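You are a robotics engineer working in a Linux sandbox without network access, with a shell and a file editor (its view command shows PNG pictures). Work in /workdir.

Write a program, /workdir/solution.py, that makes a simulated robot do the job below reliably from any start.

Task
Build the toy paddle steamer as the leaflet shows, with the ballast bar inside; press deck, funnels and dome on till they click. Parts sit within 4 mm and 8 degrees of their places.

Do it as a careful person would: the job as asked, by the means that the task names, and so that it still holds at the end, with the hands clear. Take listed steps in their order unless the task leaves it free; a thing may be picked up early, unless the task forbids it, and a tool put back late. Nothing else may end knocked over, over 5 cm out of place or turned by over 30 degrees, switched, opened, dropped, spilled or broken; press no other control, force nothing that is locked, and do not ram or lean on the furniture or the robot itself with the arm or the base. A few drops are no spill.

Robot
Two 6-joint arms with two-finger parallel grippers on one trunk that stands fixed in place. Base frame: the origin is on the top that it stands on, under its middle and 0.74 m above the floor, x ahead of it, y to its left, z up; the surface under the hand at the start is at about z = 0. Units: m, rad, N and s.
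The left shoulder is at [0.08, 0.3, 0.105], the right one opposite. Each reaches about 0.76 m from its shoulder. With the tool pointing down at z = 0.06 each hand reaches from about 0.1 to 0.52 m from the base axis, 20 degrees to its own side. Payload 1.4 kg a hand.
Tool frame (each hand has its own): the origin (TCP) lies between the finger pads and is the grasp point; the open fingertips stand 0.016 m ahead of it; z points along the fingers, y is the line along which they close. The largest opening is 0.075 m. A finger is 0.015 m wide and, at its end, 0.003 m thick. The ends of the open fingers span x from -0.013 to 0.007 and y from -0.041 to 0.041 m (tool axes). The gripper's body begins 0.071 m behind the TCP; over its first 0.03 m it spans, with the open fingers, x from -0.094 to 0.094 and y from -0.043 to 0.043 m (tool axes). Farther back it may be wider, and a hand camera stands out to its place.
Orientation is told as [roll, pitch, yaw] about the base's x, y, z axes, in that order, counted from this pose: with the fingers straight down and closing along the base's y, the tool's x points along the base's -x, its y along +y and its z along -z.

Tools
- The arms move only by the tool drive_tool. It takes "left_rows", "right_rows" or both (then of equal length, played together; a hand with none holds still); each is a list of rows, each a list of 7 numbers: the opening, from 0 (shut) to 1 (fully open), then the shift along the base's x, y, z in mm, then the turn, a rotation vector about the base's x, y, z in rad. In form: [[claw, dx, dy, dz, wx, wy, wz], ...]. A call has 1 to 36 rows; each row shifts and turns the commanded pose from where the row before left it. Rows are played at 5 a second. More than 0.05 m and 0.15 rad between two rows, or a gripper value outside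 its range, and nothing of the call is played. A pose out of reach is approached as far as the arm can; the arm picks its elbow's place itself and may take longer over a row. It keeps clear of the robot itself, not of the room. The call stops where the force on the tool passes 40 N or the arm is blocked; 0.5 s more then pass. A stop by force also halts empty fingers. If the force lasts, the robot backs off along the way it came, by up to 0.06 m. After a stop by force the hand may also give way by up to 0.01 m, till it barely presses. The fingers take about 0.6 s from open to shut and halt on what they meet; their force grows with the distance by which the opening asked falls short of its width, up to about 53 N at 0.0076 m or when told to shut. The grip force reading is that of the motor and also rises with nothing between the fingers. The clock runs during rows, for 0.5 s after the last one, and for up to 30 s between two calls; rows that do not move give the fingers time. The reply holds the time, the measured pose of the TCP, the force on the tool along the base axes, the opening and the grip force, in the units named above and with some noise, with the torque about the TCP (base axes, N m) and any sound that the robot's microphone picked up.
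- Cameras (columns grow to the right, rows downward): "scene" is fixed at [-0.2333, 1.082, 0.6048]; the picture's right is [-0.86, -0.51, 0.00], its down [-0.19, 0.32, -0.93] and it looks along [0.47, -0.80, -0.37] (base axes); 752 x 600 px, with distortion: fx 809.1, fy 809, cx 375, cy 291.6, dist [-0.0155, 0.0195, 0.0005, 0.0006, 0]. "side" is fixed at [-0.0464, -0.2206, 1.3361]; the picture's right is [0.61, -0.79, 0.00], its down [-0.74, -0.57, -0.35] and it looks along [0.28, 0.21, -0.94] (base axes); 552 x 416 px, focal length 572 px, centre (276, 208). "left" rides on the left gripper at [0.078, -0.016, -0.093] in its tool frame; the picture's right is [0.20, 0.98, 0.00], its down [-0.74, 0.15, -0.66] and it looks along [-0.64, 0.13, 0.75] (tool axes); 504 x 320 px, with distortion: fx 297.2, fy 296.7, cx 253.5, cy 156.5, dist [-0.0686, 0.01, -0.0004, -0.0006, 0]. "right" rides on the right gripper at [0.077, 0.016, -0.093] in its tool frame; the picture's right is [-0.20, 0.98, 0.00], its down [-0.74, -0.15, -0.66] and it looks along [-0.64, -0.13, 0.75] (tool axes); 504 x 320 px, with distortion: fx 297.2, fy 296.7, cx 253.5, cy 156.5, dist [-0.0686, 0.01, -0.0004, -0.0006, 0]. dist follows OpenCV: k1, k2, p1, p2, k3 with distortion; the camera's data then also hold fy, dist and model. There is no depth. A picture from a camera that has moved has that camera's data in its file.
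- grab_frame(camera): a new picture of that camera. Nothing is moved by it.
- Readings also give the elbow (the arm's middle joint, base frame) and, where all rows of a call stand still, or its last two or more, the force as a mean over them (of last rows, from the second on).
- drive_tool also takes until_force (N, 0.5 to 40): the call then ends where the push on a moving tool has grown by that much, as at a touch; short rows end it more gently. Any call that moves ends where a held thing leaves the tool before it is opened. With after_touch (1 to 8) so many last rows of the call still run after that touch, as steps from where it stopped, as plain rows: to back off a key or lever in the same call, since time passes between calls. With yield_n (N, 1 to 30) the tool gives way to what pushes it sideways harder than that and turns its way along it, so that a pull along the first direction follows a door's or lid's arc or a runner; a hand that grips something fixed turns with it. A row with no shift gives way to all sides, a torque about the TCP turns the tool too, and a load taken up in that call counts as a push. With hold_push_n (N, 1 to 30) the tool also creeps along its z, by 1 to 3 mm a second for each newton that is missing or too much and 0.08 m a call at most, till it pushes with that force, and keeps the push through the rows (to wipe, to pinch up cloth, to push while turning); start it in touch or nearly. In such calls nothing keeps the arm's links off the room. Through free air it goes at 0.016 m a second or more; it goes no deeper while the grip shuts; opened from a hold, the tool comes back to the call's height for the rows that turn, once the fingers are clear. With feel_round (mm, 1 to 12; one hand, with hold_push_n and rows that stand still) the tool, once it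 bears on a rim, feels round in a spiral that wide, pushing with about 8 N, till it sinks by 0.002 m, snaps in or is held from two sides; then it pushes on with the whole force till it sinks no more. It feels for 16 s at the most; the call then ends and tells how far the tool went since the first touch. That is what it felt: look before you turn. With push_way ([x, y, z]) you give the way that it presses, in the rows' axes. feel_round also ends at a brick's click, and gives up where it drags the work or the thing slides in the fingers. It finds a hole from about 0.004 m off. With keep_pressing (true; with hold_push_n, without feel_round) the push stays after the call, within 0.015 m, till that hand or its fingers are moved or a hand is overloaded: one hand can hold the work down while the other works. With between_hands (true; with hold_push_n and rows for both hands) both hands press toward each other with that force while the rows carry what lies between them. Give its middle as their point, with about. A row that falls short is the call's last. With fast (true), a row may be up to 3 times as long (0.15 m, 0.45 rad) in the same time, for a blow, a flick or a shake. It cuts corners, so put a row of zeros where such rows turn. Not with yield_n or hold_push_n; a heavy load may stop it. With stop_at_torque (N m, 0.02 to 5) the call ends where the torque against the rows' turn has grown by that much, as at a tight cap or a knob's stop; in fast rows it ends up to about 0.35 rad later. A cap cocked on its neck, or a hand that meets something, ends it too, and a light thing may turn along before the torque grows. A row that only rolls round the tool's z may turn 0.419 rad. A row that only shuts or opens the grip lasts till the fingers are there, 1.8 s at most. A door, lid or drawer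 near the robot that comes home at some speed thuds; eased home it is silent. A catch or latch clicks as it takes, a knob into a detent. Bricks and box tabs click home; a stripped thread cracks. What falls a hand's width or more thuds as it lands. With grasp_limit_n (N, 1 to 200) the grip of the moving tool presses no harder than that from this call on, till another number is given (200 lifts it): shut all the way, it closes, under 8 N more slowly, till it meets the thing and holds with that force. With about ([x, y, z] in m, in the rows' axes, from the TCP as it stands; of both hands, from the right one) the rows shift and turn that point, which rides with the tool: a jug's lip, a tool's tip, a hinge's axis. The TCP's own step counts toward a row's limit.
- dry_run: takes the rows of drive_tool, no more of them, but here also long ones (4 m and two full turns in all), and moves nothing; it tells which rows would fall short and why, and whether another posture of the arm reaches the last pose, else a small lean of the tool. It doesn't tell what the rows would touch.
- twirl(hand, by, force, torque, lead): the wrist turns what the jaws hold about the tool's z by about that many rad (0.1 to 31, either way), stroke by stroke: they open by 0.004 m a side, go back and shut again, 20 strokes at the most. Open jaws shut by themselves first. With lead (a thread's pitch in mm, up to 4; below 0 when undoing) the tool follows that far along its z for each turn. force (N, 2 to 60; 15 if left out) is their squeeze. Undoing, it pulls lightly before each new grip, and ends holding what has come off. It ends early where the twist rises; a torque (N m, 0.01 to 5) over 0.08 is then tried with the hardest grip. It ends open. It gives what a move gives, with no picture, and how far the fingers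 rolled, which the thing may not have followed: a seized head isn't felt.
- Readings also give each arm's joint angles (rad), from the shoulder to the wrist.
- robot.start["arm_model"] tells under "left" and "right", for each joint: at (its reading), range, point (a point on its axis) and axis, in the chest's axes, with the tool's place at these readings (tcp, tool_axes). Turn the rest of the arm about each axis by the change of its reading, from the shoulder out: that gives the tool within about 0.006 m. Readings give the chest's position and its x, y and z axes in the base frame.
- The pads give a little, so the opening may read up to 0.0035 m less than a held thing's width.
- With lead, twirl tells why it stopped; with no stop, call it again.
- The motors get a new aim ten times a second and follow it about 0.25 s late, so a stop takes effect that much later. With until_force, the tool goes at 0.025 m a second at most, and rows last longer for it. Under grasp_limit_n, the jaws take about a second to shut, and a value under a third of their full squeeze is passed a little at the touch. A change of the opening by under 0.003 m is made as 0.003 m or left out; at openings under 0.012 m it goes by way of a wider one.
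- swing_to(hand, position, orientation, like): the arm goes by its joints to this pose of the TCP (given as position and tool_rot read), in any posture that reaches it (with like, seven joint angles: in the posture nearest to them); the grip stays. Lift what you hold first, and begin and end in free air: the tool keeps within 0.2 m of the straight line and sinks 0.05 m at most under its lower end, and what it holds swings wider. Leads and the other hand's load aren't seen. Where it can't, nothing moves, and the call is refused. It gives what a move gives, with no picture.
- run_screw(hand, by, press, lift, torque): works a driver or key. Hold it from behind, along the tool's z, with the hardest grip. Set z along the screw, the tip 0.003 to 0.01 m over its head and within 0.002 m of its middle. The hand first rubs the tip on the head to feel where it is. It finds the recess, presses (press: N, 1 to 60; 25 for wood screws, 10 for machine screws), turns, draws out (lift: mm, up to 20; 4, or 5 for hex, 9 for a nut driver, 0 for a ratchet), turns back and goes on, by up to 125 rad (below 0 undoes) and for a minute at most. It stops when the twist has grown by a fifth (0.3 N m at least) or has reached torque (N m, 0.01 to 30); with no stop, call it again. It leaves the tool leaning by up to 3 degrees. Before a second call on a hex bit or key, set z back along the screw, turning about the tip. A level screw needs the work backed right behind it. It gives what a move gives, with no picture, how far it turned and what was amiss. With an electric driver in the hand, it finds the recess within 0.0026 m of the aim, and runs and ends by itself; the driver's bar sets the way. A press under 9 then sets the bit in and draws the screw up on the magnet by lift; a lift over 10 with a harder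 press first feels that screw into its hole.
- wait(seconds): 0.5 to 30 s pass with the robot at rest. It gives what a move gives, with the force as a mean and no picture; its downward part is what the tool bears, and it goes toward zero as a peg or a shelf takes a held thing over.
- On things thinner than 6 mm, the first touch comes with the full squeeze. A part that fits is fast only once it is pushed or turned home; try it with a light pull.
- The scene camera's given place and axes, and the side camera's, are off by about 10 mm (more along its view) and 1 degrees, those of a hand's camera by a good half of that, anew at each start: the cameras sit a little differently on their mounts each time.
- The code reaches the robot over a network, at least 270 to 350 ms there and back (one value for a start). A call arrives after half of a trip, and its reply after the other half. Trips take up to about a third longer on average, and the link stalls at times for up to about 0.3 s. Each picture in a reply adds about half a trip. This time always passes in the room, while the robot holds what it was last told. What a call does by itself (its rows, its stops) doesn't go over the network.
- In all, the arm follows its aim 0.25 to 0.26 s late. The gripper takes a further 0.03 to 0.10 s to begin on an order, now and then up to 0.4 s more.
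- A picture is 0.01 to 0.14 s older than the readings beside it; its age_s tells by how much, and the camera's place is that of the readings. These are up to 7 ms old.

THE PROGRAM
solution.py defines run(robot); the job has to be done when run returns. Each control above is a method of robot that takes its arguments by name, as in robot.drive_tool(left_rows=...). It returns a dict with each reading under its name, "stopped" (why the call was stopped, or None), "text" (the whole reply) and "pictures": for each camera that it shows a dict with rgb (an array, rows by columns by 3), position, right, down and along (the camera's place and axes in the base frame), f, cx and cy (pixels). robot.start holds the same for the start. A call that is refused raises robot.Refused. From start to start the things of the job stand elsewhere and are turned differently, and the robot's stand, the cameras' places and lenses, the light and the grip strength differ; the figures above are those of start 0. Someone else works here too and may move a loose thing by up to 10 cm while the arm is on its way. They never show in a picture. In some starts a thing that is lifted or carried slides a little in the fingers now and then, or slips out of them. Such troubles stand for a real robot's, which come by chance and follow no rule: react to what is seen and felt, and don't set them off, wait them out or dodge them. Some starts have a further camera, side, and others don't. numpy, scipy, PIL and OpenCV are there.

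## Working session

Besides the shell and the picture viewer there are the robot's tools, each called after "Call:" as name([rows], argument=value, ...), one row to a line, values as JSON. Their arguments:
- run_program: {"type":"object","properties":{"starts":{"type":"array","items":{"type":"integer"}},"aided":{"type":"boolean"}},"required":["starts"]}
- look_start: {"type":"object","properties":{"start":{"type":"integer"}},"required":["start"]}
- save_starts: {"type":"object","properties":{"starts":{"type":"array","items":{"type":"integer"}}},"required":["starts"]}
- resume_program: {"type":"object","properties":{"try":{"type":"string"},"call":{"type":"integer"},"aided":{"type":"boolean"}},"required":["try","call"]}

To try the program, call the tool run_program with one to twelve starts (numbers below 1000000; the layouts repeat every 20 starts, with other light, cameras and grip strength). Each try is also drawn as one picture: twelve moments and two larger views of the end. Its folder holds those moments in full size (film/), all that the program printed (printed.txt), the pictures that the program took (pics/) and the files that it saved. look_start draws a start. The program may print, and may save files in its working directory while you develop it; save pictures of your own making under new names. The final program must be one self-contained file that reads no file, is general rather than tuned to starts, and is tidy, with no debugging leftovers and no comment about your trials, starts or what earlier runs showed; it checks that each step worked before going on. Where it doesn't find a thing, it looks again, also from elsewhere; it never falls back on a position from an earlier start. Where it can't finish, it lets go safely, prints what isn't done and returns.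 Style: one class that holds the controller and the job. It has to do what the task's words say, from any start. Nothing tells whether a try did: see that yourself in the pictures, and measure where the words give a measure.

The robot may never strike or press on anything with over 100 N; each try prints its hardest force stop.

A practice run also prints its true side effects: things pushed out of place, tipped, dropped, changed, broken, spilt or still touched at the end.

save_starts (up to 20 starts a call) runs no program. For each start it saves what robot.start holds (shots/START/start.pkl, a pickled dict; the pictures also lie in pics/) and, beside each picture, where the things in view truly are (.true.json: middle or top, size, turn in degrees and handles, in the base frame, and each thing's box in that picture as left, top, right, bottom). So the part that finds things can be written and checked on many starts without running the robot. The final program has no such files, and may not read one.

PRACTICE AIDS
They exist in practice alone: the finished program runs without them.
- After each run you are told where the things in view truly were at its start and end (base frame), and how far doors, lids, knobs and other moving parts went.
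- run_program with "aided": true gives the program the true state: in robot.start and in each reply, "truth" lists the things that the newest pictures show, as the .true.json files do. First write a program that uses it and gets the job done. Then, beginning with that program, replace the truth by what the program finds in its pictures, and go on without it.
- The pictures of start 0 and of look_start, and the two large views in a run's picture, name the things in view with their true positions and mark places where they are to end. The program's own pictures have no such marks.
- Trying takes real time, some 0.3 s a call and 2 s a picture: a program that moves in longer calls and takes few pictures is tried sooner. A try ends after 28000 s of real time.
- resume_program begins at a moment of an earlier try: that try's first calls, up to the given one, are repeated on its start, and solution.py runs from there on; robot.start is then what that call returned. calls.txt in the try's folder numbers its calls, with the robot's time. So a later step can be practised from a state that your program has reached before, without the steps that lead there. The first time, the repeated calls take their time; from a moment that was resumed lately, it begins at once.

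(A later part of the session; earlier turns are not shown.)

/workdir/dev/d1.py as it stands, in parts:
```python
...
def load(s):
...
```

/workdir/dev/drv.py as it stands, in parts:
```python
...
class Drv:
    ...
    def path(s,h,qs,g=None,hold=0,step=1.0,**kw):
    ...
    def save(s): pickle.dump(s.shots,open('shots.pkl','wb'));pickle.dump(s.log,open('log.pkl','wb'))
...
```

```bash
cd /workdir && wc -l src/* && cat src/i_job.py
```

```text
   313 src/a_geo.py
   119 src/b_parts.py
   180 src/c_kit.py
   427 src/d_vision.py
   202 src/e_filter.py
   308 src/f_find.py
   212 src/g_move.py
   121 src/h_plan.py
   413 src/i_job.py
  2295 total
    # -----------------------------------------------------------------------------------------
    # Handling a part
    # -----------------------------------------------------------------------------------------

    def widest_opening(self, arm, part, tools, least, most, margin):
        """How wide the fingers can stand open at these poses and keep that far off all but the part."""
        surroundings = self.surroundings(part)
        for opening in np.minimum(np.linspace(most, least, 5).round(3), FULL_OPENING):
            centres, radii = hand_balls(opening)
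            placed = apply(tools, centres)
            room = np.minimum(surroundings.query(placed)[0] - margin, self.height_of(placed))
            if (room > radii).all() and self.own_room(arm, tools, opening).min() > 2 * margin:
                break
        return opening

    def approach(self, arm, part, tool, opening):
        """Brings the open fingers to a pose on a part, with a look from above and one from close by."""
        clear = backed_off(part, tool)
        above = lifted(self.pose_of(part) @ clear, [0, 0.02, 0.04])
        wide = self.widest_opening(arm, part, above, opening, FULL_OPENING, 0.008)
        self.travel(arm, self.posture_for(arm, above[0]), wide)
        self.look(arm)
        if not part.seen:
            raise RuntimeError(f"the {part.name} is not where it was")
        arm.claw = opening / FULL_OPENING
        self.glide(arm, self.pose_of(part) @ clear)
        arm.way_out = self.pose_of(arm)
        self.glide(arm, self.pose_of(part) @ tool @ shift([0, 0, -0.003]), stride=0.003)
        self.look(arm)
        if part.seen is False:
            raise RuntimeError(f"the {part.name} is not between the fingers")
        tips = PAD + np.outer([-0.5, 0.5], [0, opening, 0])
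        self.line_up(arm, self.posture_for(arm, self.pose_of(part) @ tool), tips, 0.001)

    def withdraw(self, arm):
        """Takes the open fingers back along their own length."""
        way_out, arm.way_out = arm.way_out, None
        if way_out is not None:
            self.glide(arm, way_out, stride=0.004)

    def pick_up(self, part, plan):
        """Grips a part, checks the grip by its width, and lifts it."""
        arm, tool = plan.arm, self.pose_of(part) @ plan.tool
        part.tried_grasps.append(tool)
        way_in = tool @ shift(np.outer([0, 0.015, 0.03], DOWN))
        opening = self.widest_opening(arm, part, way_in, plan.width + JAW_PLAY, plan.width + 2.6 * JAW_PLAY, 0.004)
        self.approach(arm, part, plan.tool, opening)
        self.set_opening(arm, 0)
        if not -0.004 < arm.opening - plan.width < 0.002:
            self.set_opening(arm, max(arm.opening, plan.width) + JAW_PLAY)
            raise RuntimeError(f"the fingers did not close on the {part.name}")
        missed = vector_of(inverse(plan.tool) @ self.relative(part, arm))
        arm.hold = inverse(plan.tool @ motion(missed * [1, 0, 1, 0, 1, 0]))
        arm.load, arm.way_out, arm.taken_from = part, None, self.pose_of(part)
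        arm.chances = 2 if plan.stop is None else 1
        self.note_stand(part)
        self.put(part, arm, self.pose_of(arm) @ arm.hold, IN_HAND, tool)
        self.glide(arm, lifted(self.pose_of(arm), max(part.mouths[0] + HOVER, 0.025)), stride=0.003)

    def note_stand(self, part):
        """The holder that a part is taken from stays behind as an obstacle."""
        if part.in_stand:
            pose = self.pose_of(part) @ inverse(part.rests[0])
            place = shift([*pose[:2, 3], BOARD_TOP]) @ turn(Z, np.arctan2(-pose[0, 1], pose[1, 1]))
            self.fixtures.append((part.stand, inverse(self.pose_of(self.board)) @ place))
            part.in_stand, part.shape = False, part.bare

    def handiest(self, arm, carrier, places):
        """Of places for the load on a carrier or the board, the one that suits the arm best, if any does."""
        part = arm.load
        places = (places[:, None] @ part.twins).reshape(-1, 4, 4)
        tools = self.pose_of(carrier) @ places @ inverse(arm.hold)
        widths = np.full(len(tools), round(arm.opening, 3))
        low, high = (0, part.mouths[0]) if carrier else (0.002, 0.002)
        costs = (self.awkwardness(arm, lifted(tools, low), widths, high, self.surroundings(part), carrier and part)
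                 + self.tried_before(part.tried_grasps, tools))
        return places[costs.argmin()] if np.isfinite(costs.min()) else None

    def carry(self, arm, carrier, places):
        """Takes the load to well above the handiest of some places, and gives that place."""
        part, place = arm.load, self.handiest(arm, carrier, places)
        if place is None:
            raise RuntimeError(f"the {part.name} cannot be put down the way it is held")
        heights = (part.mouths[0] if carrier else 0.002) + np.arange(0.016, 0.07, 0.004)
        above = lifted(self.pose_of(carrier) @ place @ inverse(arm.hold), heights)
        room = np.minimum(self.clearance(arm, above, self.surroundings(part)), 0.008)
        self.travel(arm, self.posture_for(arm, above[room.argmax()]))
        arm.carried_as = arm.hold
        return place

    def tool_for(self, arm, place):
        """Where the tool has to be for its load to be at a place on its carrier."""
        return self.pose_of(arm.load.carrier) @ place @ self.relative(arm.load, arm)

    def watch(self, arm):
        """Looks at the load and the boat; gives how much more of the boat's outline is found than missed."""
        part = arm.load
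        self.look(arm)
        if part.seen is False or gap(part, arm.hold, arm.carried_as) > max(0.006, 0.15 * part.shape.radius):
            raise RuntimeError(f"the {part.name} has shifted in the fingers")
        return sum(thing.fit.length * (1 if thing.seen else -1)
                   for thing in self.things if self.aboard(thing) and thing.seen is not None)

    def sight_boat(self, arm):
        """Makes sure of where the boat is; a load that hides it is held out to either side."""
        if self.watch(arm) > WELL_SEEN:
            return
        back, tool, found = arm.q, self.pose_of(arm), 0
        for side in (0.06, -0.06):
            self.travel(arm, self.posture_for(arm, lifted(tool, HOVER) @ shift([0, side, 0])))
            found += self.watch(arm)
        if found < WELL_SEEN:
            raise RuntimeError("the boat is not where it was")
        self.travel(arm, back)

    def hover(self, arm, place):
        """Lines the load up by sight just above a place on its carrier.

        Only the shoulder is left to move for the last millimetres, which keeps the aim.
        """
        tolerance = np.array([0.1 * MM + 0.35 * arm.load.play] * 2 + [HOVER / 2])
        self.sight_boat(arm)
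        aside = (self.tool_for(arm, place) - self.pose_of(arm))[:3, 3] * [1, 1, 0]
        if norm(aside) > 0.004:
            self.glide(arm, shift(aside) @ self.pose_of(arm))
        for leniency in (1.2, 1.3, 1.5, 1.8, 2.2):
            goal = dipped(arm.side, self.posture_for(arm, self.tool_for(arm, place)), -HOVER)
            points = apply(self.relative(arm, arm.load), foot_of(arm.load, place))
            if norm(misses(arm.side, arm.q, goal, points, tolerance)).max() < leniency:
                return
            self.line_up(arm, goal, points, tolerance)
            self.watch(arm)

    def foot_error(self, part, place):
        """How far the middle of a part's foot is beside a place, and its highest corner above it."""
        errors = apply(self.relative(part.carrier, part) - place, foot_of(part, place))
        return np.r_[errors[:, :2].mean(axis=0), errors[:, 2].max()]

    def bottom_out(self, arm, seat, depth):
        """Slides the load down a fit of that depth till it rests; tells whether it is seen in its seat."""
        part, level = arm.load, self.tool_for(arm, seat)[2, 3]
        left = self.pose_of(arm)[2, 3] - level
        if left > 0.008:
            self.glide(arm, lifted(self.pose_of(arm), 0.003 - left), stride=0.0025)
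        self.sink(arm, level)
        self.unsettle(self.hull, TOUCHED)
        self.look(arm)
        return self.foot_error(part, seat)[2] < max(0.005, 0.4 * depth)

    def enter(self, arm, seat, height):
        """Taps the load on a mouth above its seat, here and there, till it goes in.

        Each tap that fails rules out the spots where it began and ended.  It also shows by how much
        the camera misjudges the height, and so the distance along its line of sight.
        """
        part, mouth = arm.load, lifted(seat, height)
        spots = part.play * np.mgrid[-5:5.1:0.25, -5:5.1:0.25, 0:1].reshape(3, -1).T
        open_yet, aim, biases = np.ones(len(spots)), np.zeros(3), [np.zeros(3)] * 2
        for _ in range(MOST_TAPS):
            self.hover(arm, shift(aim) @ mouth)
            above, hold = arm.q, arm.hold
            entered = self.sink(arm, self.tool_for(arm, mouth)[2, 3] - min(0.45 * height, 0.004))
            self.unsettle(self.hull, TOUCHED)
            self.look(arm)
            pushed_up = apply(self.pose_of(arm) @ (arm.hold - hold), foot_of(part, seat))[:, 2].mean()
            if entered and pushed_up < 0.002:
                if height > part.mouths[-1] or self.bottom_out(arm, seat, height):
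                    return
            error = self.foot_error(part, mouth)
            sight = unit(mouth[:3, 3] - self.relative(part.carrier, arm.camera)[:3, 3])
            if abs(error[2]) < 0.004:
                biases.append(sight / min(sight[2], -0.4) * np.clip(error[2], -0.003, 0.003) * [1, 1, 0])
            for spot in (aim, error):
                open_yet *= 1 - 0.7 * np.exp(-(norm((spots - spot)[:, :2]) / part.play)**2)
            off = (spots - np.mean(biases, axis=0)) @ (np.eye(3) - 0.6 * np.outer(sight, sight))
            aim = spots[np.argmax(open_yet / (1 + (norm(off[:, :2]) / MM)**2)**2)]
            self.line_up(arm, above, PAD[None], 0.002)
        raise RuntimeError(f"the {part.name} does not go into its place")

    def ways_in(self, arm, seat):
        """For each corner of a pocket, the handiest first: the two ways to it and the load's slanted pose."""
        part, mouth = arm.load, lifted(seat, arm.load.mouths[0])
        middle, options = apply(mouth, foot_of(part, mouth)).mean(axis=0), []
        for signs in np.array(list(product((1, -1), repeat=2))):
            along, across = signs * part.slant
            place = (shift(middle - [*0.004 * signs, 0]) @ turn(Y, along) @ turn(X, -across)
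                     @ shift(-middle) @ mouth)
            room = joint_room(self.readings_for(arm, self.tool_for(arm, place)))
            options.append((room, (self.pose_of(part.carrier)[:3, :2] * signs).T, place))
        return [option[1:] for option in sorted(options, key=lambda option: -option[0])]

    def edge_in(self, arm, seat):
        """Dips a corner of the load into a pocket, walks it against two walls and lowers the rest."""
        part = arm.load
        for (along, across), place in self.ways_in(arm, seat):
            self.sight_boat(arm)
            self.glide(arm, self.tool_for(arm, lifted(place, HOVER)), stride=0.003)
            self.watch(arm)
            tool = self.tool_for(arm, place)
            self.glide(arm, tool, stride=0.003)
            for way in (along, across):
                self.shuffle(arm, tool, way)
                tool[:3, 3] = self.pose_of(arm)[:3, 3] + 0.002 * way
            felt = shift(self.foot_error(part, seat) * [1, 1, 0]) @ seat
            self.glide(arm, self.tool_for(arm, felt), stride=0.004, bias=0.002 * (along + across))
            if self.bottom_out(arm, seat, part.mouths[0]):
                return
            self.glide(arm, lifted(self.pose_of(arm), 2 * HOVER), stride=0.003)
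        raise RuntimeError(f"the {part.name} does not go into its place")

    def set_down(self, arm, pose):
        """Lowers the load onto the board, at a pose that it has been carried to, and lets go."""
        self.look(arm)
        self.glide(arm, lifted(pose @ self.relative(arm.load, arm), 0.005), stride=0.004)
        self.sink(arm)
        self.let_go(arm)

    def press(self, arm, part):
        """Pushes straight down, harder and harder, till the part clicks or the fingers slide."""
        slack, height = self.slack(arm), self.pose_of(arm)[2, 3]
        for push in range(15, 51, 5):
            self.drive(arm, [slack + push_lead(arm.side, arm.q, push)], pace=0.15, grasp_limit_n=200)
            if part.clicked or norm(arm.force) > 33 or self.pose_of(arm)[2, 3] < height - 0.008:
                break
        self.drive(arm, [self.slack(arm)], pace=0.3)

    def let_go(self, arm):
        part, pose = arm.load, self.pose_of(arm.load)
        self.drive(arm, [self.slack(arm)], pace=0.1)
        arm.load, arm.way_out = None, pose @ backed_off(part, self.relative(part, arm))
        self.put(part, None, pose, LYING_ANYHOW)
        self.set_opening(arm, arm.opening + JAW_PLAY)
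        self.withdraw(arm)

    def press_home(self, part):
        """Presses a part that lies in its place down with the fingertips."""
        heading, tilt = np.mgrid[0:2 * HALF:HALF / 12, -0.8:0.81:0.1].reshape(2, -1)
        tools = turn(Z, heading) @ turn(Y, tilt) @ FINGERS_DOWN
        touch = np.where(tools[:, 2, :1] < 0.1, [5.9, 0, 13.7], [-6.8, 0, 12.4]) * MM
        tools = lifted(shift(part.pressed_at * [1, 0, 1]) @ tools @ shift(-touch), 0.004)
        placed, widths = self.pose_of(part) @ tools, np.full(len(tools), 2 * part.pressed_at[1])
        costs = np.array([self.awkwardness(arm, placed, widths, HOVER, self.surroundings(), part)
                          for arm in self.arms]) + self.tried_before(part.tried_grasps, placed)
        if np.isinf(costs.min()):
            raise RuntimeError(f"no hand can press on the {part.name}")
        arm, tool = self.arms[costs.min(axis=1).argmin()], tools[costs.min(axis=0).argmin()]
        part.tried_grasps.append(self.pose_of(part) @ tool)
        self.approach(arm, part, tool, widths[0])
        self.sink(arm)
        part.presses += 1
        self.press(arm, part)
        self.withdraw(arm)
        self.inspect(part, arm)

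    # -----------------------------------------------------------------------------------------
    # The job
    # -----------------------------------------------------------------------------------------

    def seat_of(self, part):
        return self.pose_of(part.carrier) @ part.seat

    def off_seat(self, part):
        """How far a part is from its place: a shift in its carrier's axes, and an angle."""
        pose = self.relative(part.carrier, part)
        turns = inverse(part.seat @ part.twins) @ pose
        angles = norm(vector_of(turns)[:, 3:])
        angle = np.arccos(min(turns[:, 2, 2].max(), 1)) if is_round(part) else angles.min()
        return point_of(pose - part.seat, part.shape.centre), angle

    def in_place(self, part):
        """The distance of shining steel is hard to judge, but it only lies low and level in its pocket."""
        offset, angle = self.off_seat(part)
        top, due = [apply(pose, part.shape.corners)[:, 2].max()
                    for pose in (self.relative(part.carrier, part), part.seat)]
        farthest, steepest = (0.007, 0.07) if is_steel(part) else (0.0035, 0.12)
        return norm(offset[:2]) < farthest and abs(top - due) < 0.004 and angle < steepest

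    def inspect(self, part, arm):
        """Looks at a part that was put on, from two sides; it counts as loose unless it sits in its place."""
        self.put(part, part.carrier, self.seat_of(part), RELEASED)
        self.unsettle(self.hull, TOUCHED)
        views = [self.look(arm)]
        sightings = int(bool(part.seen))
        while sightings < 2 and len(views) < 5:
            self.view_from_side(part, [arm], views)
            sightings += bool(part.seen)
            if part.seen is False and not part.clicked:
                self.put(part, part.carrier, self.seat_of(part), LYING_ANYHOW)
                sightings = int(bool(self.track(views[-1], part)))
        if not part.clicked and (sightings < 2 or not self.in_place(part)):
            self.put(part, None, self.pose_of(part), LYING_ANYHOW)

    def put_on(self, arm):
        """Takes the load to its seat, presses it if it has to click, lets go and looks at it."""
        part = arm.load
        seat = self.carry(arm, part.carrier, part.seat[None])
        part.tried_grasps.append(self.tool_for(arm, seat))
        if part.slant:
            self.edge_in(arm, seat)
        else:
            for height in part.mouths:
                self.enter(arm, seat, height)
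        if part.clicks:
            self.press(arm, part)
        self.let_go(arm)
        self.inspect(part, arm)

    def mount(self, part):
        """Brings a part from wherever it is to its seat, or to a stop on the way there."""
        if part.parent is None:
            self.locate(part)
            plan = self.plan(part)
            self.pick_up(part, plan)
            if plan.stop is not None:
                self.set_down(plan.arm, self.carry(plan.arm, None, plan.stop[None]))
        for arm in self.arms:
            if arm.load is part:
                self.put_on(arm)
        if self.aboard(part) and not self.done(part):
            self.press_home(part)
        if self.done(part):
            self.settle(part)

    def done(self, part):
        """A part that stays silent under three of the hardest presses can be pressed no further."""
        return self.aboard(part) and (part.clicked or not part.clicks or part.presses >= 3)

    def undone(self):
        return [part for part in self.parts if not self.done(part)]

    def check_boat(self):
        """Looks the boat over from several sides, and has a close look at what seems out of place."""
        aboard = [part for part in self.parts if self.aboard(part)]
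        held_down = [name for part in aboard for name in (part.carrier.name, part.covers)]
        views, doubts = [], np.zeros(len(aboard))
        for _ in range(4):
            self.view_boat(views)
            if self.hull.seen:
                doubts += [{None: 0, True: -1, False: 2}[part.seen] for part in aboard]
        for part, doubt in zip(aboard, doubts):
            if doubt > 0 and not part.clicked and part.name not in held_down:
                self.inspect(part, self.viewpoint(part, self.free_arms(), [])[0])

    def put_aside(self, arm):
        """Puts the load down at a free spot: squarely if the hand can manage that, else as it hangs."""
        stops = np.array(self.stops_for(arm.load, self.surroundings(arm.load)) or [arm.taken_from])
        if self.handiest(arm, None, stops) is None:
            tools = (shift(stops[::4, None, :3, 3]) @ ROUND[::3] @ FINGERS_DOWN).reshape(-1, 4, 4)
            lowest = apply(tools @ arm.hold, arm.load.shape.corners)[..., 2].min(axis=1)
            lowest = np.minimum(lowest, point_of(tools, TIP)[:, 2] - 0.002)
            stops = lifted(tools @ arm.hold, BOARD_TOP - lowest)
        self.set_down(arm, self.carry(arm, None, stops))

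    def clear_off(self):
        """Parks the arms, and notices a load that has fallen out of the fingers."""
        for arm in self.arms:
            if arm.load:
                self.set_opening(arm, 0)
            if arm.load and arm.opening < 0.003:
                part, pose, arm.load = arm.load, self.pose_of(arm.load), None
                fall = self.height_of(apply(pose, part.shape.corners)).min()
                self.put(part, None, lifted(pose, -fall), LYING_ANYHOW)
            self.withdraw(arm)
            self.travel(arm, PARKED)

    def recover(self):
        """After a mishap, finds out anew how things stand; a grip that has failed twice is given up."""
        self.clear_off()
        if self.at_work.parent is None:
            self.locate(self.at_work)       # first of all, as it may hide parts of the boat
        self.check_boat()
        if self.at_work.tries % 3 == 0:
            self.find_parts(self.survey())
        for arm in self.arms:
            arm.chances -= 1
            if arm.load and (arm.chances < 1 or arm.load is not self.undone()[0]):
                self.put_aside(arm)

    def work(self):
        """Puts the parts on in the leaflet's order, till all are on or one has failed too often."""
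        mishap = False
        while self.undone() and self.undone()[0].tries < MOST_TRIES:
            try:
                self.undone()[0].tries += 1
                if mishap:
                    self.recover()
                self.at_work, mishap = self.undone()[0], False
                self.mount(self.at_work)
                if not self.undone():
                    self.check_boat()
            except self.troubles as trouble:
                print(f"Mishap: {trouble}")
                mishap = True

    def build(self):
        try:
            self.get_bearings()
            self.fence_off()
            self.work()
        except self.troubles as trouble:
            print(f"Giving up: {trouble}")
        for arm in self.arms:
            with suppress(*self.troubles):
                self.clear_off()
                if arm.load:
                    self.put_aside(arm)
                    self.clear_off()
        left = [part.name for part in self.parts if not self.aboard(part) or part.clicks != part.clicked]
        print("Not on, or not heard to click: " + ", ".join(left) if left else "The steamer is built.")


def run(robot):
    SteamerBuilder(robot).build()
```

```bash
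cd /workdir && cat src/g_move.py; cat dev/mk.sh; cat dev/tail.py
```

```text
    # -----------------------------------------------------------------------------------------
    # Moving the arms
    # -----------------------------------------------------------------------------------------

    def tool_at(self, arm, q):
        """Where the tool truly is at such readings of the joints."""
        return motion(self.state[arm.slot]) @ forward(arm.side, q + self.joint_errors(arm, self.state))

    def readings_for(self, arm, tool):
        """What the joints read when the tool truly is at that pose, in their range or not."""
        foot = motion(self.state[arm.slot])
        return backward(arm.side, inverse(foot) @ tool) - self.joint_errors(arm, self.state)

    def posture_for(self, arm, tool):
        return posture(arm.side, forward(arm.side, self.readings_for(arm, tool)))

    def drive(self, arm, commands, pace=1.0, rest=1, **options):
        """Plays the rows that lead the arm's command through the given joint angles."""
        path = [arm.command]
        for goal in np.clip(commands, JOINT_LOW, JOINT_HIGH):
            steps = 6 * steps_between(forward(arm.side, np.linspace(path[-1], goal, 7)))
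            count = max(norm(steps[:, :3]).max() / 0.045, norm(steps[:, 3:]).max() / 0.14) / pace
            path += list(np.linspace(path[-1], goal, int(count) + 2)[1:])
        rows = rows_for(arm.side, path + path[-1:] * rest, arm.claw)
        for first in range(0, len(rows), 36):
            reply = self.robot.drive_tool(**{arm.hand + "_rows": rows[first:first + 36]}, **options)
            self.read(reply)
            if reply["stopped"] or "out of reach" in reply["text"]:
                for each in self.arms:
                    each.command, each.in_step = each.q, False
                raise RuntimeError(f"the {arm.hand} arm stopped: {reply['stopped'] or 'out of reach'}")
        arm.command = path[-1]

    def fall_in_step(self, arm):
        """After a stop the commanded pose is not known; a swing on the spot sets it anew."""
        tool = forward(arm.side, arm.command)
        angles = Rotation.from_matrix((tool @ FINGERS_DOWN)[:3, :3]).as_euler("xyz")
        with suppress(self.robot.Refused):
            self.read(self.robot.swing_to(hand=arm.hand, position=tool[:3, 3].tolist(),
                                          orientation=angles.tolist()))
            arm.in_step = True

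    def reaches(self, arm, tools, opening):
        """Asks the robot whether the arm gets to these poses, one after the other, clear of its body."""
        self.make_room_for(arm)
        first, *others = [self.posture_for(arm, tool) for tool in tools]
        up, onward = self.route(arm, first)
        if self.own_room(arm, self.tool_at(arm, np.array(onward + others)), opening).min() < -0.002:
            return False
        way = subdivided([arm.q, *up, *onward], 0.3)[-33:]
        path = [arm.command, *way[1:], *np.add([first, *others], OVERSHOOT)]
        rows = rows_for(arm.side, path, opening / FULL_OPENING)
        return "fall short" not in self.robot.dry_run(**{arm.hand + "_rows": rows})["text"]

    def lead(self, arm, q, ways):
        """How far joints are to be commanded ahead to turn those ways (1 or -1); with 0 they are slack."""
        weight = SAG + (arm.load.weight if arm.load else 0)
        return ways * (friction(arm.side, q) + np.where(ways > 0, *arm.sticking)) - push_lead(arm.side, q, weight)

    def slack(self, arm):
        """The command under which no joint is pulled either way."""
        return arm.q + self.lead(arm, arm.q, 0)

    def follow(self, arm, postures, **options):
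        """Moves through postures, commanding each joint ahead by as much as friction holds it back."""
        at, ways, commands = arm.q, np.clip((arm.command - self.slack(arm)) / arm.friction, -1, 1), []
        for q in postures:
            moving = np.abs(q - at) > 0.0006
            ways, at = np.where(moving, np.sign(q - at), ways), np.where(moving, q, at)
            commands.append(at + self.lead(arm, at, ways))
        self.drive(arm, commands, **options)

    def glide(self, arm, tool, stride=0.006, bias=(0, 0, 0)):
        """Moves the tool to a pose in a straight line; all the while it is drawn aside by `bias`."""
        poses = shift(bias) @ straight(self.pose_of(arm), tool, stride)
        self.follow(arm, [self.posture_for(arm, pose) for pose in poses])

    def nudge(self, arm, step):
        """Turns joints by small angles, and learns how hard they stick.

        Under a steady pull a joint sticks and then jumps; a short pull moves it more finely.
        """
        goal, slack = arm.q + step, self.slack(arm)
        pulled = arm.q + self.lead(arm, arm.q, np.sign(step))
        if np.abs(step).max() < 0.012:
            self.drive(arm, [slack, *[pulled + PULSE_GAIN * step] * 2, slack], rest=0)
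        else:
            shares = np.linspace(1, 0, int(np.abs(step).max() / 0.02) + 3)**1.3
            self.drive(arm, pulled + np.outer(1 - shares, step), rest=2)
        joints = (step < 0).astype(int), np.arange(6)
        short = np.clip(np.sign(step) * (goal - arm.q), -0.005, 0.008)
        arm.sticking[joints] = np.clip(arm.sticking[joints] + 0.6 * short, -0.6 * arm.friction, 0.02)

    def line_up(self, arm, goal, points, tolerance):
        """Nudges the joints till no point that rides with the tool is off its goal by the tolerance."""
        def distance():
            return norm(misses(arm.side, arm.q, goal, points, 1)[:-1].mean(axis=0))

        farthest = distance() + 0.006
        for leniency in np.linspace(1, 1.7, 8):
            around = misses(arm.side, arm.q + 1e-5 * np.eye(7, 6, -1), goal, points, tolerance)
            miss, slopes = around[0], (around[1:] - around[0]).reshape(6, -1) / 1e-5
            if norm(miss).max() < leniency:
                return
            for joints in JOINT_SETS:
                step, some = np.zeros(6), slopes[joints]
                step[joints] = np.linalg.solve(some @ some.T + 400 * np.eye(len(joints)), -some @ miss.ravel())
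                step = (arm.q + step).clip(JOINT_LOW + 0.02, JOINT_HIGH - 0.02) - arm.q
                step[np.abs(slopes).max(axis=1) * np.abs(step) < 0.4] = 0
                if norm(miss + (step @ slopes).reshape(-1, 3)).max() < 0.8 * leniency:
                    break
            self.nudge(arm, step)
            if distance() > farthest:
                break
        if distance() > 0.006:
            arm.sticking[:], arm.in_step = 0, False
            raise RuntimeError(f"something is in the way of the {arm.hand} hand")

    def sink(self, arm, level=0.0):
        """Lowers the tool gently, with the shoulder alone; tells whether it gets down to a level."""
        stride = 0.005
        while stride < 0.009 and self.pose_of(arm)[2, 3] > level:
            height = forward(arm.side, arm.q)[2, 3]
            command = dipped(arm.side, arm.q, stride) + self.lead(arm, arm.q, SHOULDER)
            self.drive(arm, np.linspace(arm.command, command, 4)[1:])
            if height - forward(arm.side, arm.q)[2, 3] < 0.0012:
                stride += 0.003
        return self.pose_of(arm)[2, 3] <= level

    def shuffle(self, arm, tool, way):
        """Walks the load on from a pose of the tool in short hops; at a wall the soft wrist gives way.

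        After each hop the load is set down with a wiggle.
        """
        goal = arm.q
        for distance in np.array([0, 2.5, 5, 7.5, 10]) * MM:
            height = self.tool_at(arm, np.r_[arm.q[:3], goal[3:]])[2, 3]
            goal = self.posture_for(arm, lifted(shift(distance * way) @ tool, height - tool[2, 3]))
            ways = np.clip((goal - arm.q) / 0.002 - 0.5 * SHOULDER, -1, 1)
            hop = goal + self.lead(arm, goal, ways)
            down = dipped(arm.side, goal, 0.004) + self.lead(arm, goal, ways * [1, 0, 1, 1, 1, 0] + SHOULDER)
            self.drive(arm, [hop, hop, down - WIGGLE, down - WIGGLE, down + WIGGLE, down + WIGGLE, down], rest=0)

    def set_opening(self, arm, width):
        arm.claw = min(width / FULL_OPENING, 1.0)
        self.drive(arm, [arm.command], grasp_limit_n=GRIP_FORCE)

    def surroundings(self, without=None):
        """A search tree of points on everything that a hand must not touch, but for the table."""
        points = [apply(pose, shape.points) for shape, pose in self.solids(without)]
        return cKDTree(np.vstack(points + self.fences), balanced_tree=False, compact_nodes=False)

    def own_room(self, arm, tools, opening):
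        """How much nearer the hand may come to the robot itself, by its readings as well as in truth."""
        return np.minimum(body_room(arm.side, self.readings_for(arm, tools) + OVERSHOOT, opening),
                          body_room(arm.side, backward(arm.side, tools), opening) + 0.004)

    def height_of(self, points):
        """How far points are above the board or the table."""
        return points[..., 2] - BOARD_TOP * (self.on_board(points) > -0.005)

    def clearance(self, arm, tools, surroundings):
        """How near the hand and its load come to anything, for each pose of the tool."""
        opening = round(max(arm.opening, arm.claw * FULL_OPENING), 3)
        centres, radii = hand_balls(opening)
        if arm.load:
            load = apply(arm.hold, thinned(arm.load.shape.points, 0.008))
            centres, radii = np.vstack([centres, load]), np.r_[radii, np.full(len(load), 0.002)]
        placed = apply(tools, centres)
        near = np.minimum(surroundings.query(placed, eps=0.1, distance_upper_bound=0.1)[0], self.height_of(placed))
        return np.min([(near - radii).min(axis=-1), motor_room(arm.side, tools, surroundings),
                       self.own_room(arm, tools, opening) + 0.008], axis=0)

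    def route(self, arm, goal):
        """Postures that lead up as far as is needed to clear everything, and on across and down."""
        surroundings = self.surroundings(arm.load)
        ends = [self.pose_of(arm), self.tool_at(arm, goal)]
        routes = []
        for drawn_in, height in product((0, 0.5, 1), np.arange(0.03, 0.3, 0.025)):
            rises = [np.unique(np.linspace(0, max(height - end[2, 3], 0), 4)) for end in ends]
            up, down = [[self.posture_for(arm, tool) for tool in lifted(end, rise)]
                        for end, rise in zip(ends, rises)]
            tops = np.array([up[-1], down[-1]])
            across = [tops[0], *(tops + drawn_in * (PARKED - tops) * [0, 1, 1, 1, 1, 0]), tops[1]]
            room = min(self.clearance(arm, self.tool_at(arm, subdivided(across, 0.06)), surroundings).min(),
                       self.own_room(arm, self.tool_at(arm, np.array(up + down)), 0.05).min() + 0.018)
            routes.append((room, up[1:], across[1:3] * bool(drawn_in) + down[::-1]))
            if room > 0.018:
                break
        return max(routes, key=lambda route: route[0])[1:]

    def make_room_for(self, arm):
        for other in self.arms:
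            if other is not arm and norm(other.q - PARKED) > 0.2:
                self.travel(other, PARKED)

    def travel(self, arm, goal, opening=None):
        """Goes to a posture by a free way, after the other arm has been parked."""
        if goal is not PARKED:
            self.make_room_for(arm)
        arm.sticking /= 2
        claw = arm.claw
        arm.claw = new_claw = claw if opening is None or arm.load else opening / FULL_OPENING
        up, onward = self.route(arm, goal)
        if up and new_claw != claw:
            arm.claw = claw
            self.follow(arm, up, rest=0)
            up, arm.claw = [], new_claw
        self.follow(arm, up + onward, pace=0.7 if arm.load else 1.0, rest=2)
        if not arm.in_step or np.abs(arm.q - goal).max() > 0.05:
            self.fall_in_step(arm)

#!/bin/sh
cd /workdir; cat src/[a-y]_*.py > dev/core.py
if [ "$1" = final ]; then cp dev/core.py solution.py; elif [ -n "$1" ]; then cat dev/core.py $1 > solution.py; fi


def run(robot):
    import sys
    sys.path.insert(0, '/workdir/dev')
    import rec
    b, go = rec.instrument(globals(), robot)
    go(lambda b: b.build())
```

```bash
cd /workdir && python - <<'E'
import json,glob,os
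for f in sorted(glob.glob('runs/032_start212/pics/*.json'))[:400]:
    if 'true' in f: continue
    d=json.load(open(f))
    b=os.path.basename(f)
    n=int(b[:3])
    if 270<n<560 and 'left' in b:
        print(b,[round(x,3) for x in d['position']],[round(x,2) for x in d['along']], d.get('t'))
E
```

```text
281_left.json [0.291, -0.004, 0.166] [-0.54, -0.36, -0.76] None
284_left.json [0.291, -0.004, 0.135] [-0.54, -0.35, -0.76] None
290_left.json [0.341, 0.011, 0.203] [-0.43, -0.49, -0.76] None
294_left.json [0.343, 0.013, 0.189] [-0.45, -0.5, -0.75] None
299_left.json [0.343, 0.012, 0.189] [-0.44, -0.5, -0.75] None
303_left.json [0.343, 0.012, 0.188] [-0.45, -0.5, -0.74] None
308_left.json [0.344, 0.009, 0.171] [-0.46, -0.47, -0.75] None
312_left.json [0.344, 0.008, 0.169] [-0.46, -0.46, -0.75] None
317_left.json [0.346, 0.009, 0.202] [-0.47, -0.46, -0.76] None
321_left.json [0.175, -0.023, 0.196] [0.78, -0.12, -0.62] None
324_left.json [0.245, 0.178, 0.188] [0.46, 0.59, -0.66] None
327_left.json [0.191, 0.373, 0.191] [0.68, -0.29, -0.68] None
330_left.json [0.29, 0.374, 0.163] [0.2, -0.63, -0.75] None
334_left.json [0.291, 0.374, 0.131] [0.2, -0.63, -0.75] None
339_left.json [0.262, 0.103, 0.228] [0.19, -0.67, -0.72] None
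341_left.json [0.264, 0.104, 0.216] [0.19, -0.67, -0.72] None
348_left.json [0.264, 0.103, 0.216] [0.2, -0.66, -0.72] None
350_left.json [0.264, 0.103, 0.216] [0.19, -0.67, -0.72] None
357_left.json [0.266, 0.101, 0.207] [0.18, -0.65, -0.74] None
361_left.json [0.265, 0.1, 0.165] [0.18, -0.65, -0.74] None
365_left.json [0.265, 0.101, 0.2] [0.17, -0.65, -0.74] None
369_left.json [0.209, -0.064, 0.248] [0.46, 0.49, -0.74] None
425_left.json [0.283, 0.106, 0.162] [0.68, -0.32, -0.66] None
428_left.json [0.449, 0.118, 0.18] [-0.4, -0.5, -0.77] None
431_left.json [0.31, 0.086, 0.15] [0.62, -0.35, -0.7] None
434_left.json [0.31, 0.087, 0.119] [0.62, -0.34, -0.71] None
444_left.json [0.304, 0.361, 0.135] [0.49, -0.47, -0.74] None
454_left.json [0.26, 0.364, 0.158] [0.69, -0.29, -0.67] None
457_left.json [0.304, 0.199, 0.159] [0.46, 0.59, -0.67] None
461_left.json [0.268, 0.435, 0.082] [0.62, -0.76, -0.18] None
464_left.json [0.285, 0.413, 0.051] [0.62, -0.76, -0.17] None
474_left.json [0.304, 0.087, 0.263] [-0.12, -0.09, -0.99] None
476_left.json [0.302, 0.085, 0.253] [-0.11, -0.09, -0.99] None
481_left.json [0.311, 0.087, 0.244] [-0.17, -0.1, -0.98] None
483_left.json [0.308, 0.088, 0.252] [-0.15, -0.11, -0.98] None
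487_left.json [0.302, 0.089, 0.253] [-0.1, -0.11, -0.99] None
491_left.json [0.308, 0.088, 0.241] [-0.15, -0.1, -0.98] None
496_left.json [0.315, 0.089, 0.232] [-0.2, -0.11, -0.97] None
534_left.json [0.244, 0.072, 0.265] [0.23, -0.12, -0.96] None
538_left.json [0.244, 0.073, 0.256] [0.24, -0.12, -0.96] None
542_left.json [0.247, 0.066, 0.242] [0.23, -0.07, -0.97] None
546_left.json [0.245, 0.06, 0.238] [0.24, -0.03, -0.97] None
553_left.json [0.215, 0.044, 0.264] [0.24, -0.04, -0.97] None
556_left.json [0.309, 0.176, 0.263] [-0.16, -0.71, -0.68] None
```

```bash
cd /workdir && python - <<'E'
from PIL import Image, ImageDraw
names=['487_left','491_left','496_left','509_right','513_right','534_left','542_left','546_left','553_left']
W=Image.new('RGB',(504*3,320*3))
for i,n in enumerate(names):
    im=Image.open(f'runs/032_start212/pics/{n}.png').convert('RGB').resize((504,320))
    ImageDraw.Draw(im).text((5,5),n,fill=(255,255,0))
    W.paste(im,(i%3*504,i//3*320))
W.save('v/b212.png')
E
sed -n 455,500p runs/032_start212/calls.txt | tr '\n' ';'
```

```text
455 939.7 s drive_tool;456 940.8 s swing_to;457 941.2 s dry_run;458 945.5 s drive_tool;459 945.9 s grab_frame;460 946.8 s dry_run;461 951.5 s drive_tool;462 951.9 s grab_frame;463 952.7 s dry_run;464 959.0 s drive_tool;465 959.5 s grab_frame;466 960.3 s dry_run;467 965.2 s drive_tool;468 965.6 s grab_frame;469 971.7 s drive_tool;470 972.1 s grab_frame;471 975.3 s drive_tool;472 975.8 s grab_frame;473 984.0 s drive_tool;474 984.3 s grab_frame;475 987.2 s drive_tool;476 987.6 s grab_frame;477 989.8 s drive_tool;478 990.1 s grab_frame;479 994.6 s drive_tool;480 1004.0 s drive_tool;481 1005.7 s drive_tool;482 1006.1 s grab_frame;483 1008.5 s drive_tool;484 1010.3 s drive_tool;485 1011.9 s drive_tool;486 1012.2 s grab_frame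;487 1014.3 s drive_tool;488 1015.9 s drive_tool;489 1017.6 s drive_tool;490 1017.9 s grab_frame;491 1020.1 s drive_tool;492 1021.8 s drive_tool;493 1023.5 s drive_tool;494 1023.9 s grab_frame;495 1027.4 s drive_tool;496 1029.2 s drive_tool;497 1031.7 s drive_tool;498 1033.2 s drive_tool;499 1034.6 s drive_tool;500 1038.2 s drive_tool;
```

View /workdir/v/b212.png

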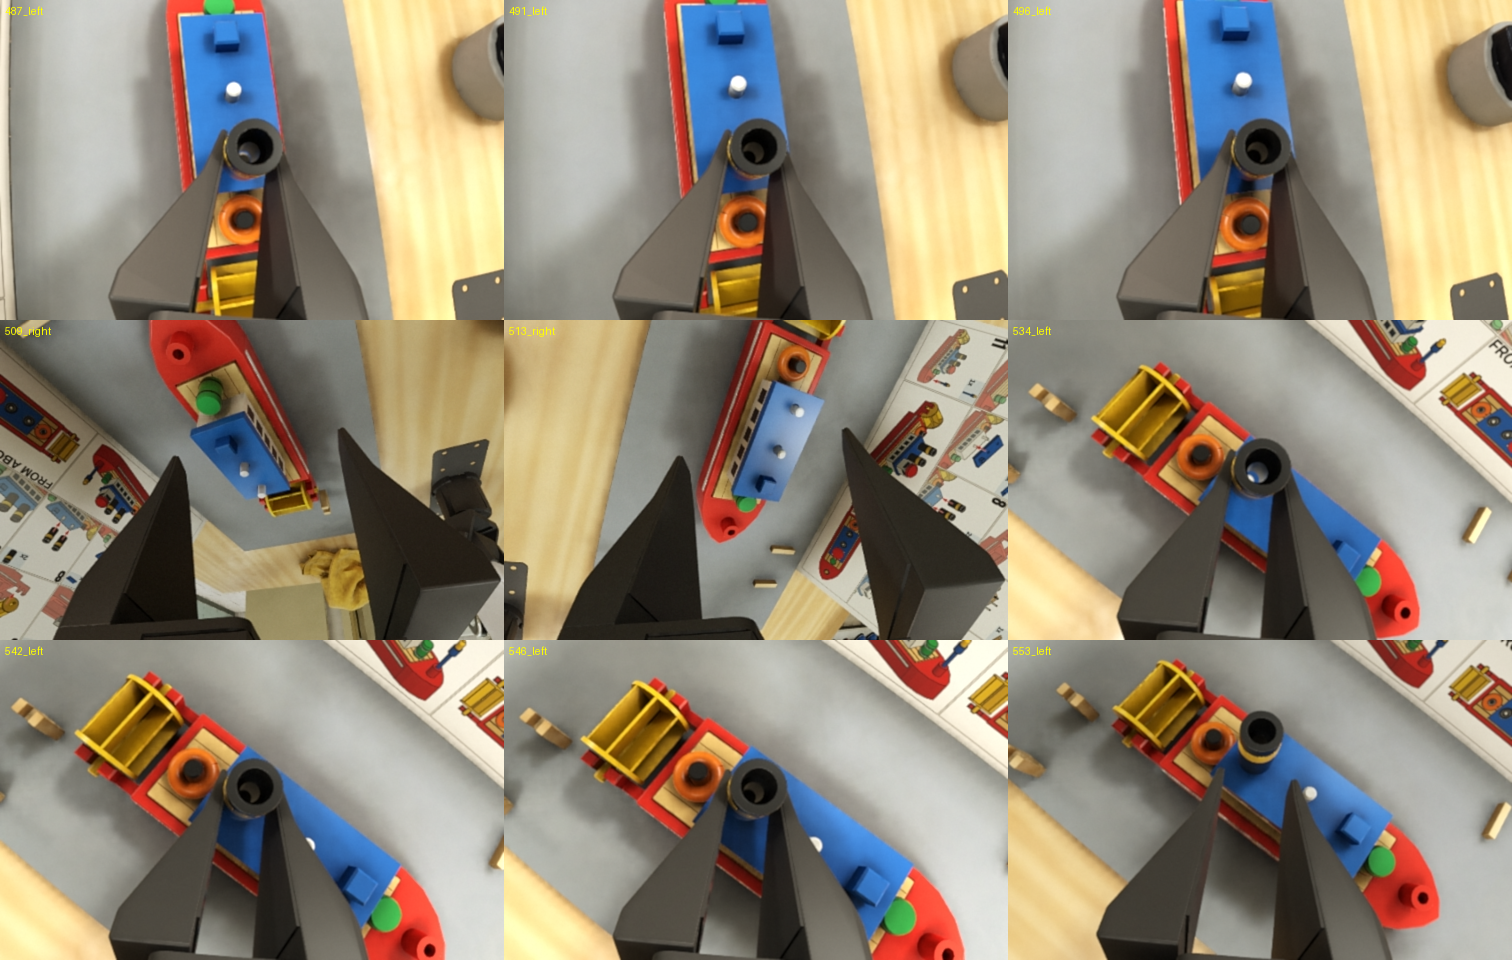

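```bash
cd /workdir && sed -n 436,457p runs/032_start212/calls.txt | tr '\n' ';'; echo; ls runs/032_start214/pics | grep png | sed 's/.png//; s/_left/L/; s/_right/R/' | tr '\n' ' '; echo; grep -n swing runs/032_start214/calls.txt
```

```text
436 904.4 s drive_tool;437 904.8 s grab_frame;438 906.9 s drive_tool;439 908.6 s drive_tool;440 910.2 s drive_tool;441 910.7 s grab_frame;442 912.8 s drive_tool;443 914.6 s drive_tool;444 916.3 s drive_tool;445 918.0 s drive_tool;446 918.3 s grab_frame;447 922.1 s drive_tool;448 924.0 s drive_tool;449 925.9 s drive_tool;450 927.7 s drive_tool;451 929.8 s drive_tool;452 931.1 s drive_tool;453 937.0 s drive_tool;454 938.2 s swing_to;455 939.7 s drive_tool;456 940.8 s swing_to;457 941.2 s dry_run;
000L 000R 000_scene 000_side 005L 008L 011L 015R 018R 021R 026L 029L 033L 037R 041R 045R 049L 051L 054L 056L 059L 063R 065R 068R 070R 072R 078L 081L 084L 086L 089L 091L 093L 097R 099R 102R 104R 106R 111L 114L 118L 121L 131L 143L 146L 149L 153L 161L 163L 180L 184L 188L 191L 195L 198L 201L 214L 220L 222L 226L 227L 231L 234L 239L 243L 247L 251L 254L 257L 260L 263L 277L 280L 284L 287L 291R 296L 299L 302L 305L 308L 317L 319L 335L 341L 344L 348L 351L 355R 358R 366R 372R 376R 379R 383R 387R 392R 395R 398R 401R 404R 412R 415R 418R 421R 427R 432R 437R 441R 445L 448L 451L 454L 463L 465L 467L 475L 479L 484L 488L 492L 496L 500R 503R 506R 510R 518R 520R 523R 528R 531R 537R 543R 547R 550R 553R 556R 559R 562R 572R 576R 580R 585R 587R 591R 595R 601R 605R 609R 612R 615R 618R 627R 633R 637R 643R 645R 648R 653R 659R 663R 666R 669R 672R 675R 682R 687R 690R 696R 702R 706R 710R 713R 717R 720R 723R 726R 731R 736R 738R 742R 745R 753R 757R 760R 763R 766R 769R 774R 783R 788R 793R 795R 798R 802R 806R 809R 812R 816L 820R 824L 
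234:234 510.3 s swing_to
236:236 512.8 s swing_to
472:472 967.5 s swing_to
```

View /workdir/runs/032_start214/film.png

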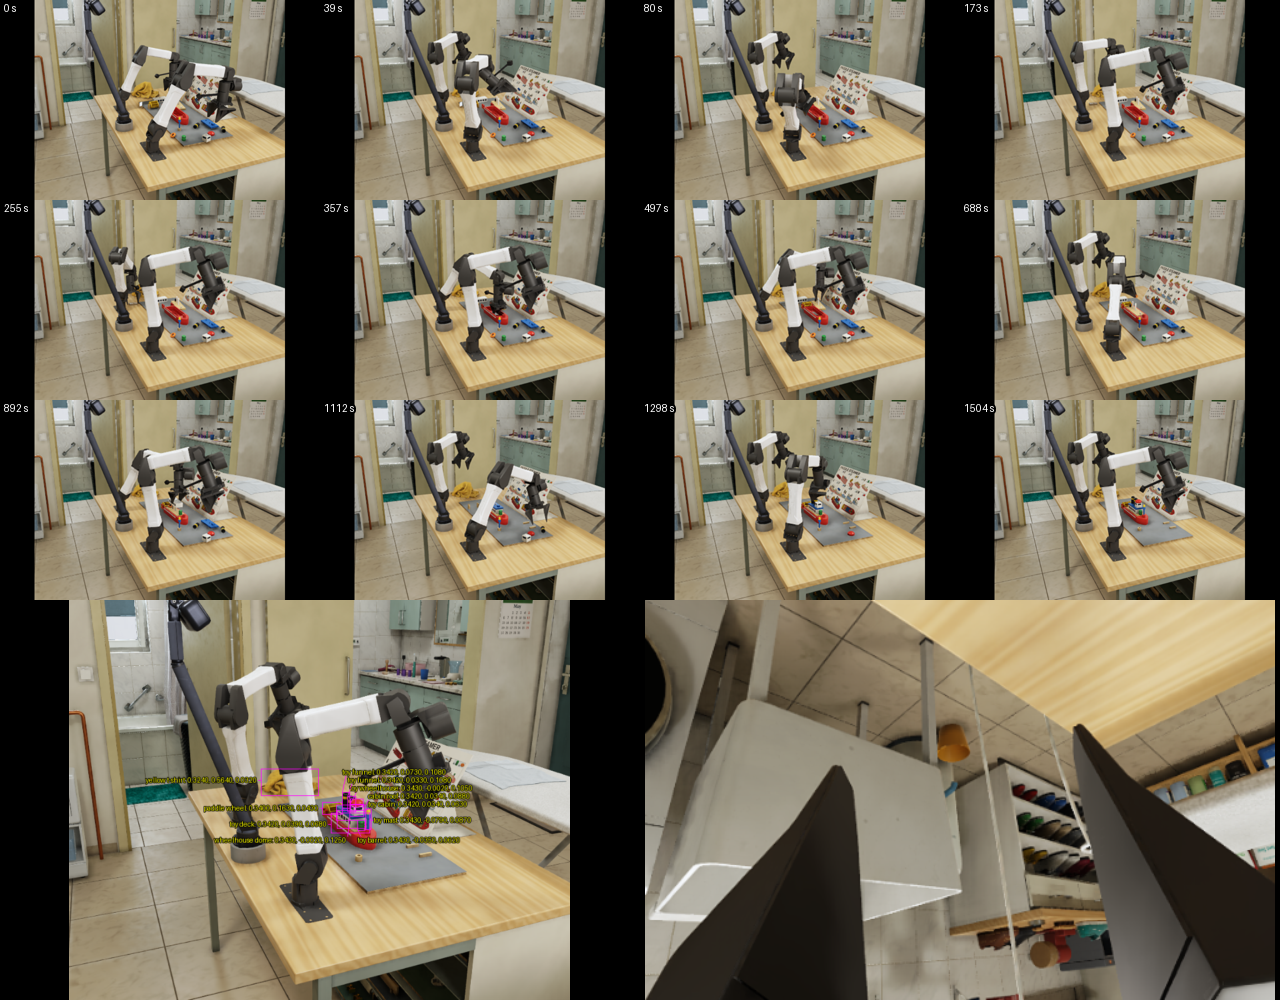

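```bash
cd /workdir && cat > dev/sheet.py <<'E'
import sys
from PIL import Image, ImageDraw
run,out,*names=sys.argv[1:]
W=Image.new('RGB',(504*3,320*((len(names)+2)//3)))
for i,n in enumerate(names):
    f=n.replace('L','_left').replace('R','_right')
    im=Image.open(f'runs/{run}/pics/{f}.png').convert('RGB').resize((504,320))
    ImageDraw.Draw(im).text((5,5),n,fill=(255,255,0))
    W.paste(im,(i%3*504,i//3*320))
W.save(f'v/{out}.png')
E
python dev/sheet.py 032_start214 b214 257L 260L 263L 277L 284L 296L 302L 308L 335L; sed -n 222,238p runs/032_start214/calls.txt | tr '\n' ';'
```

```text
222 488.4 s drive_tool;223 488.8 s grab_frame;224 490.4 s drive_tool;225 494.2 s drive_tool;226 494.6 s grab_frame;227 496.6 s drive_tool;228 498.2 s drive_tool;229 499.7 s drive_tool;230 502.5 s drive_tool;231 505.0 s drive_tool;232 506.2 s drive_tool;233 509.2 s drive_tool;234 510.3 s swing_to;235 511.8 s drive_tool;236 512.8 s swing_to;237 513.2 s dry_run;238 515.9 s drive_tool;
```

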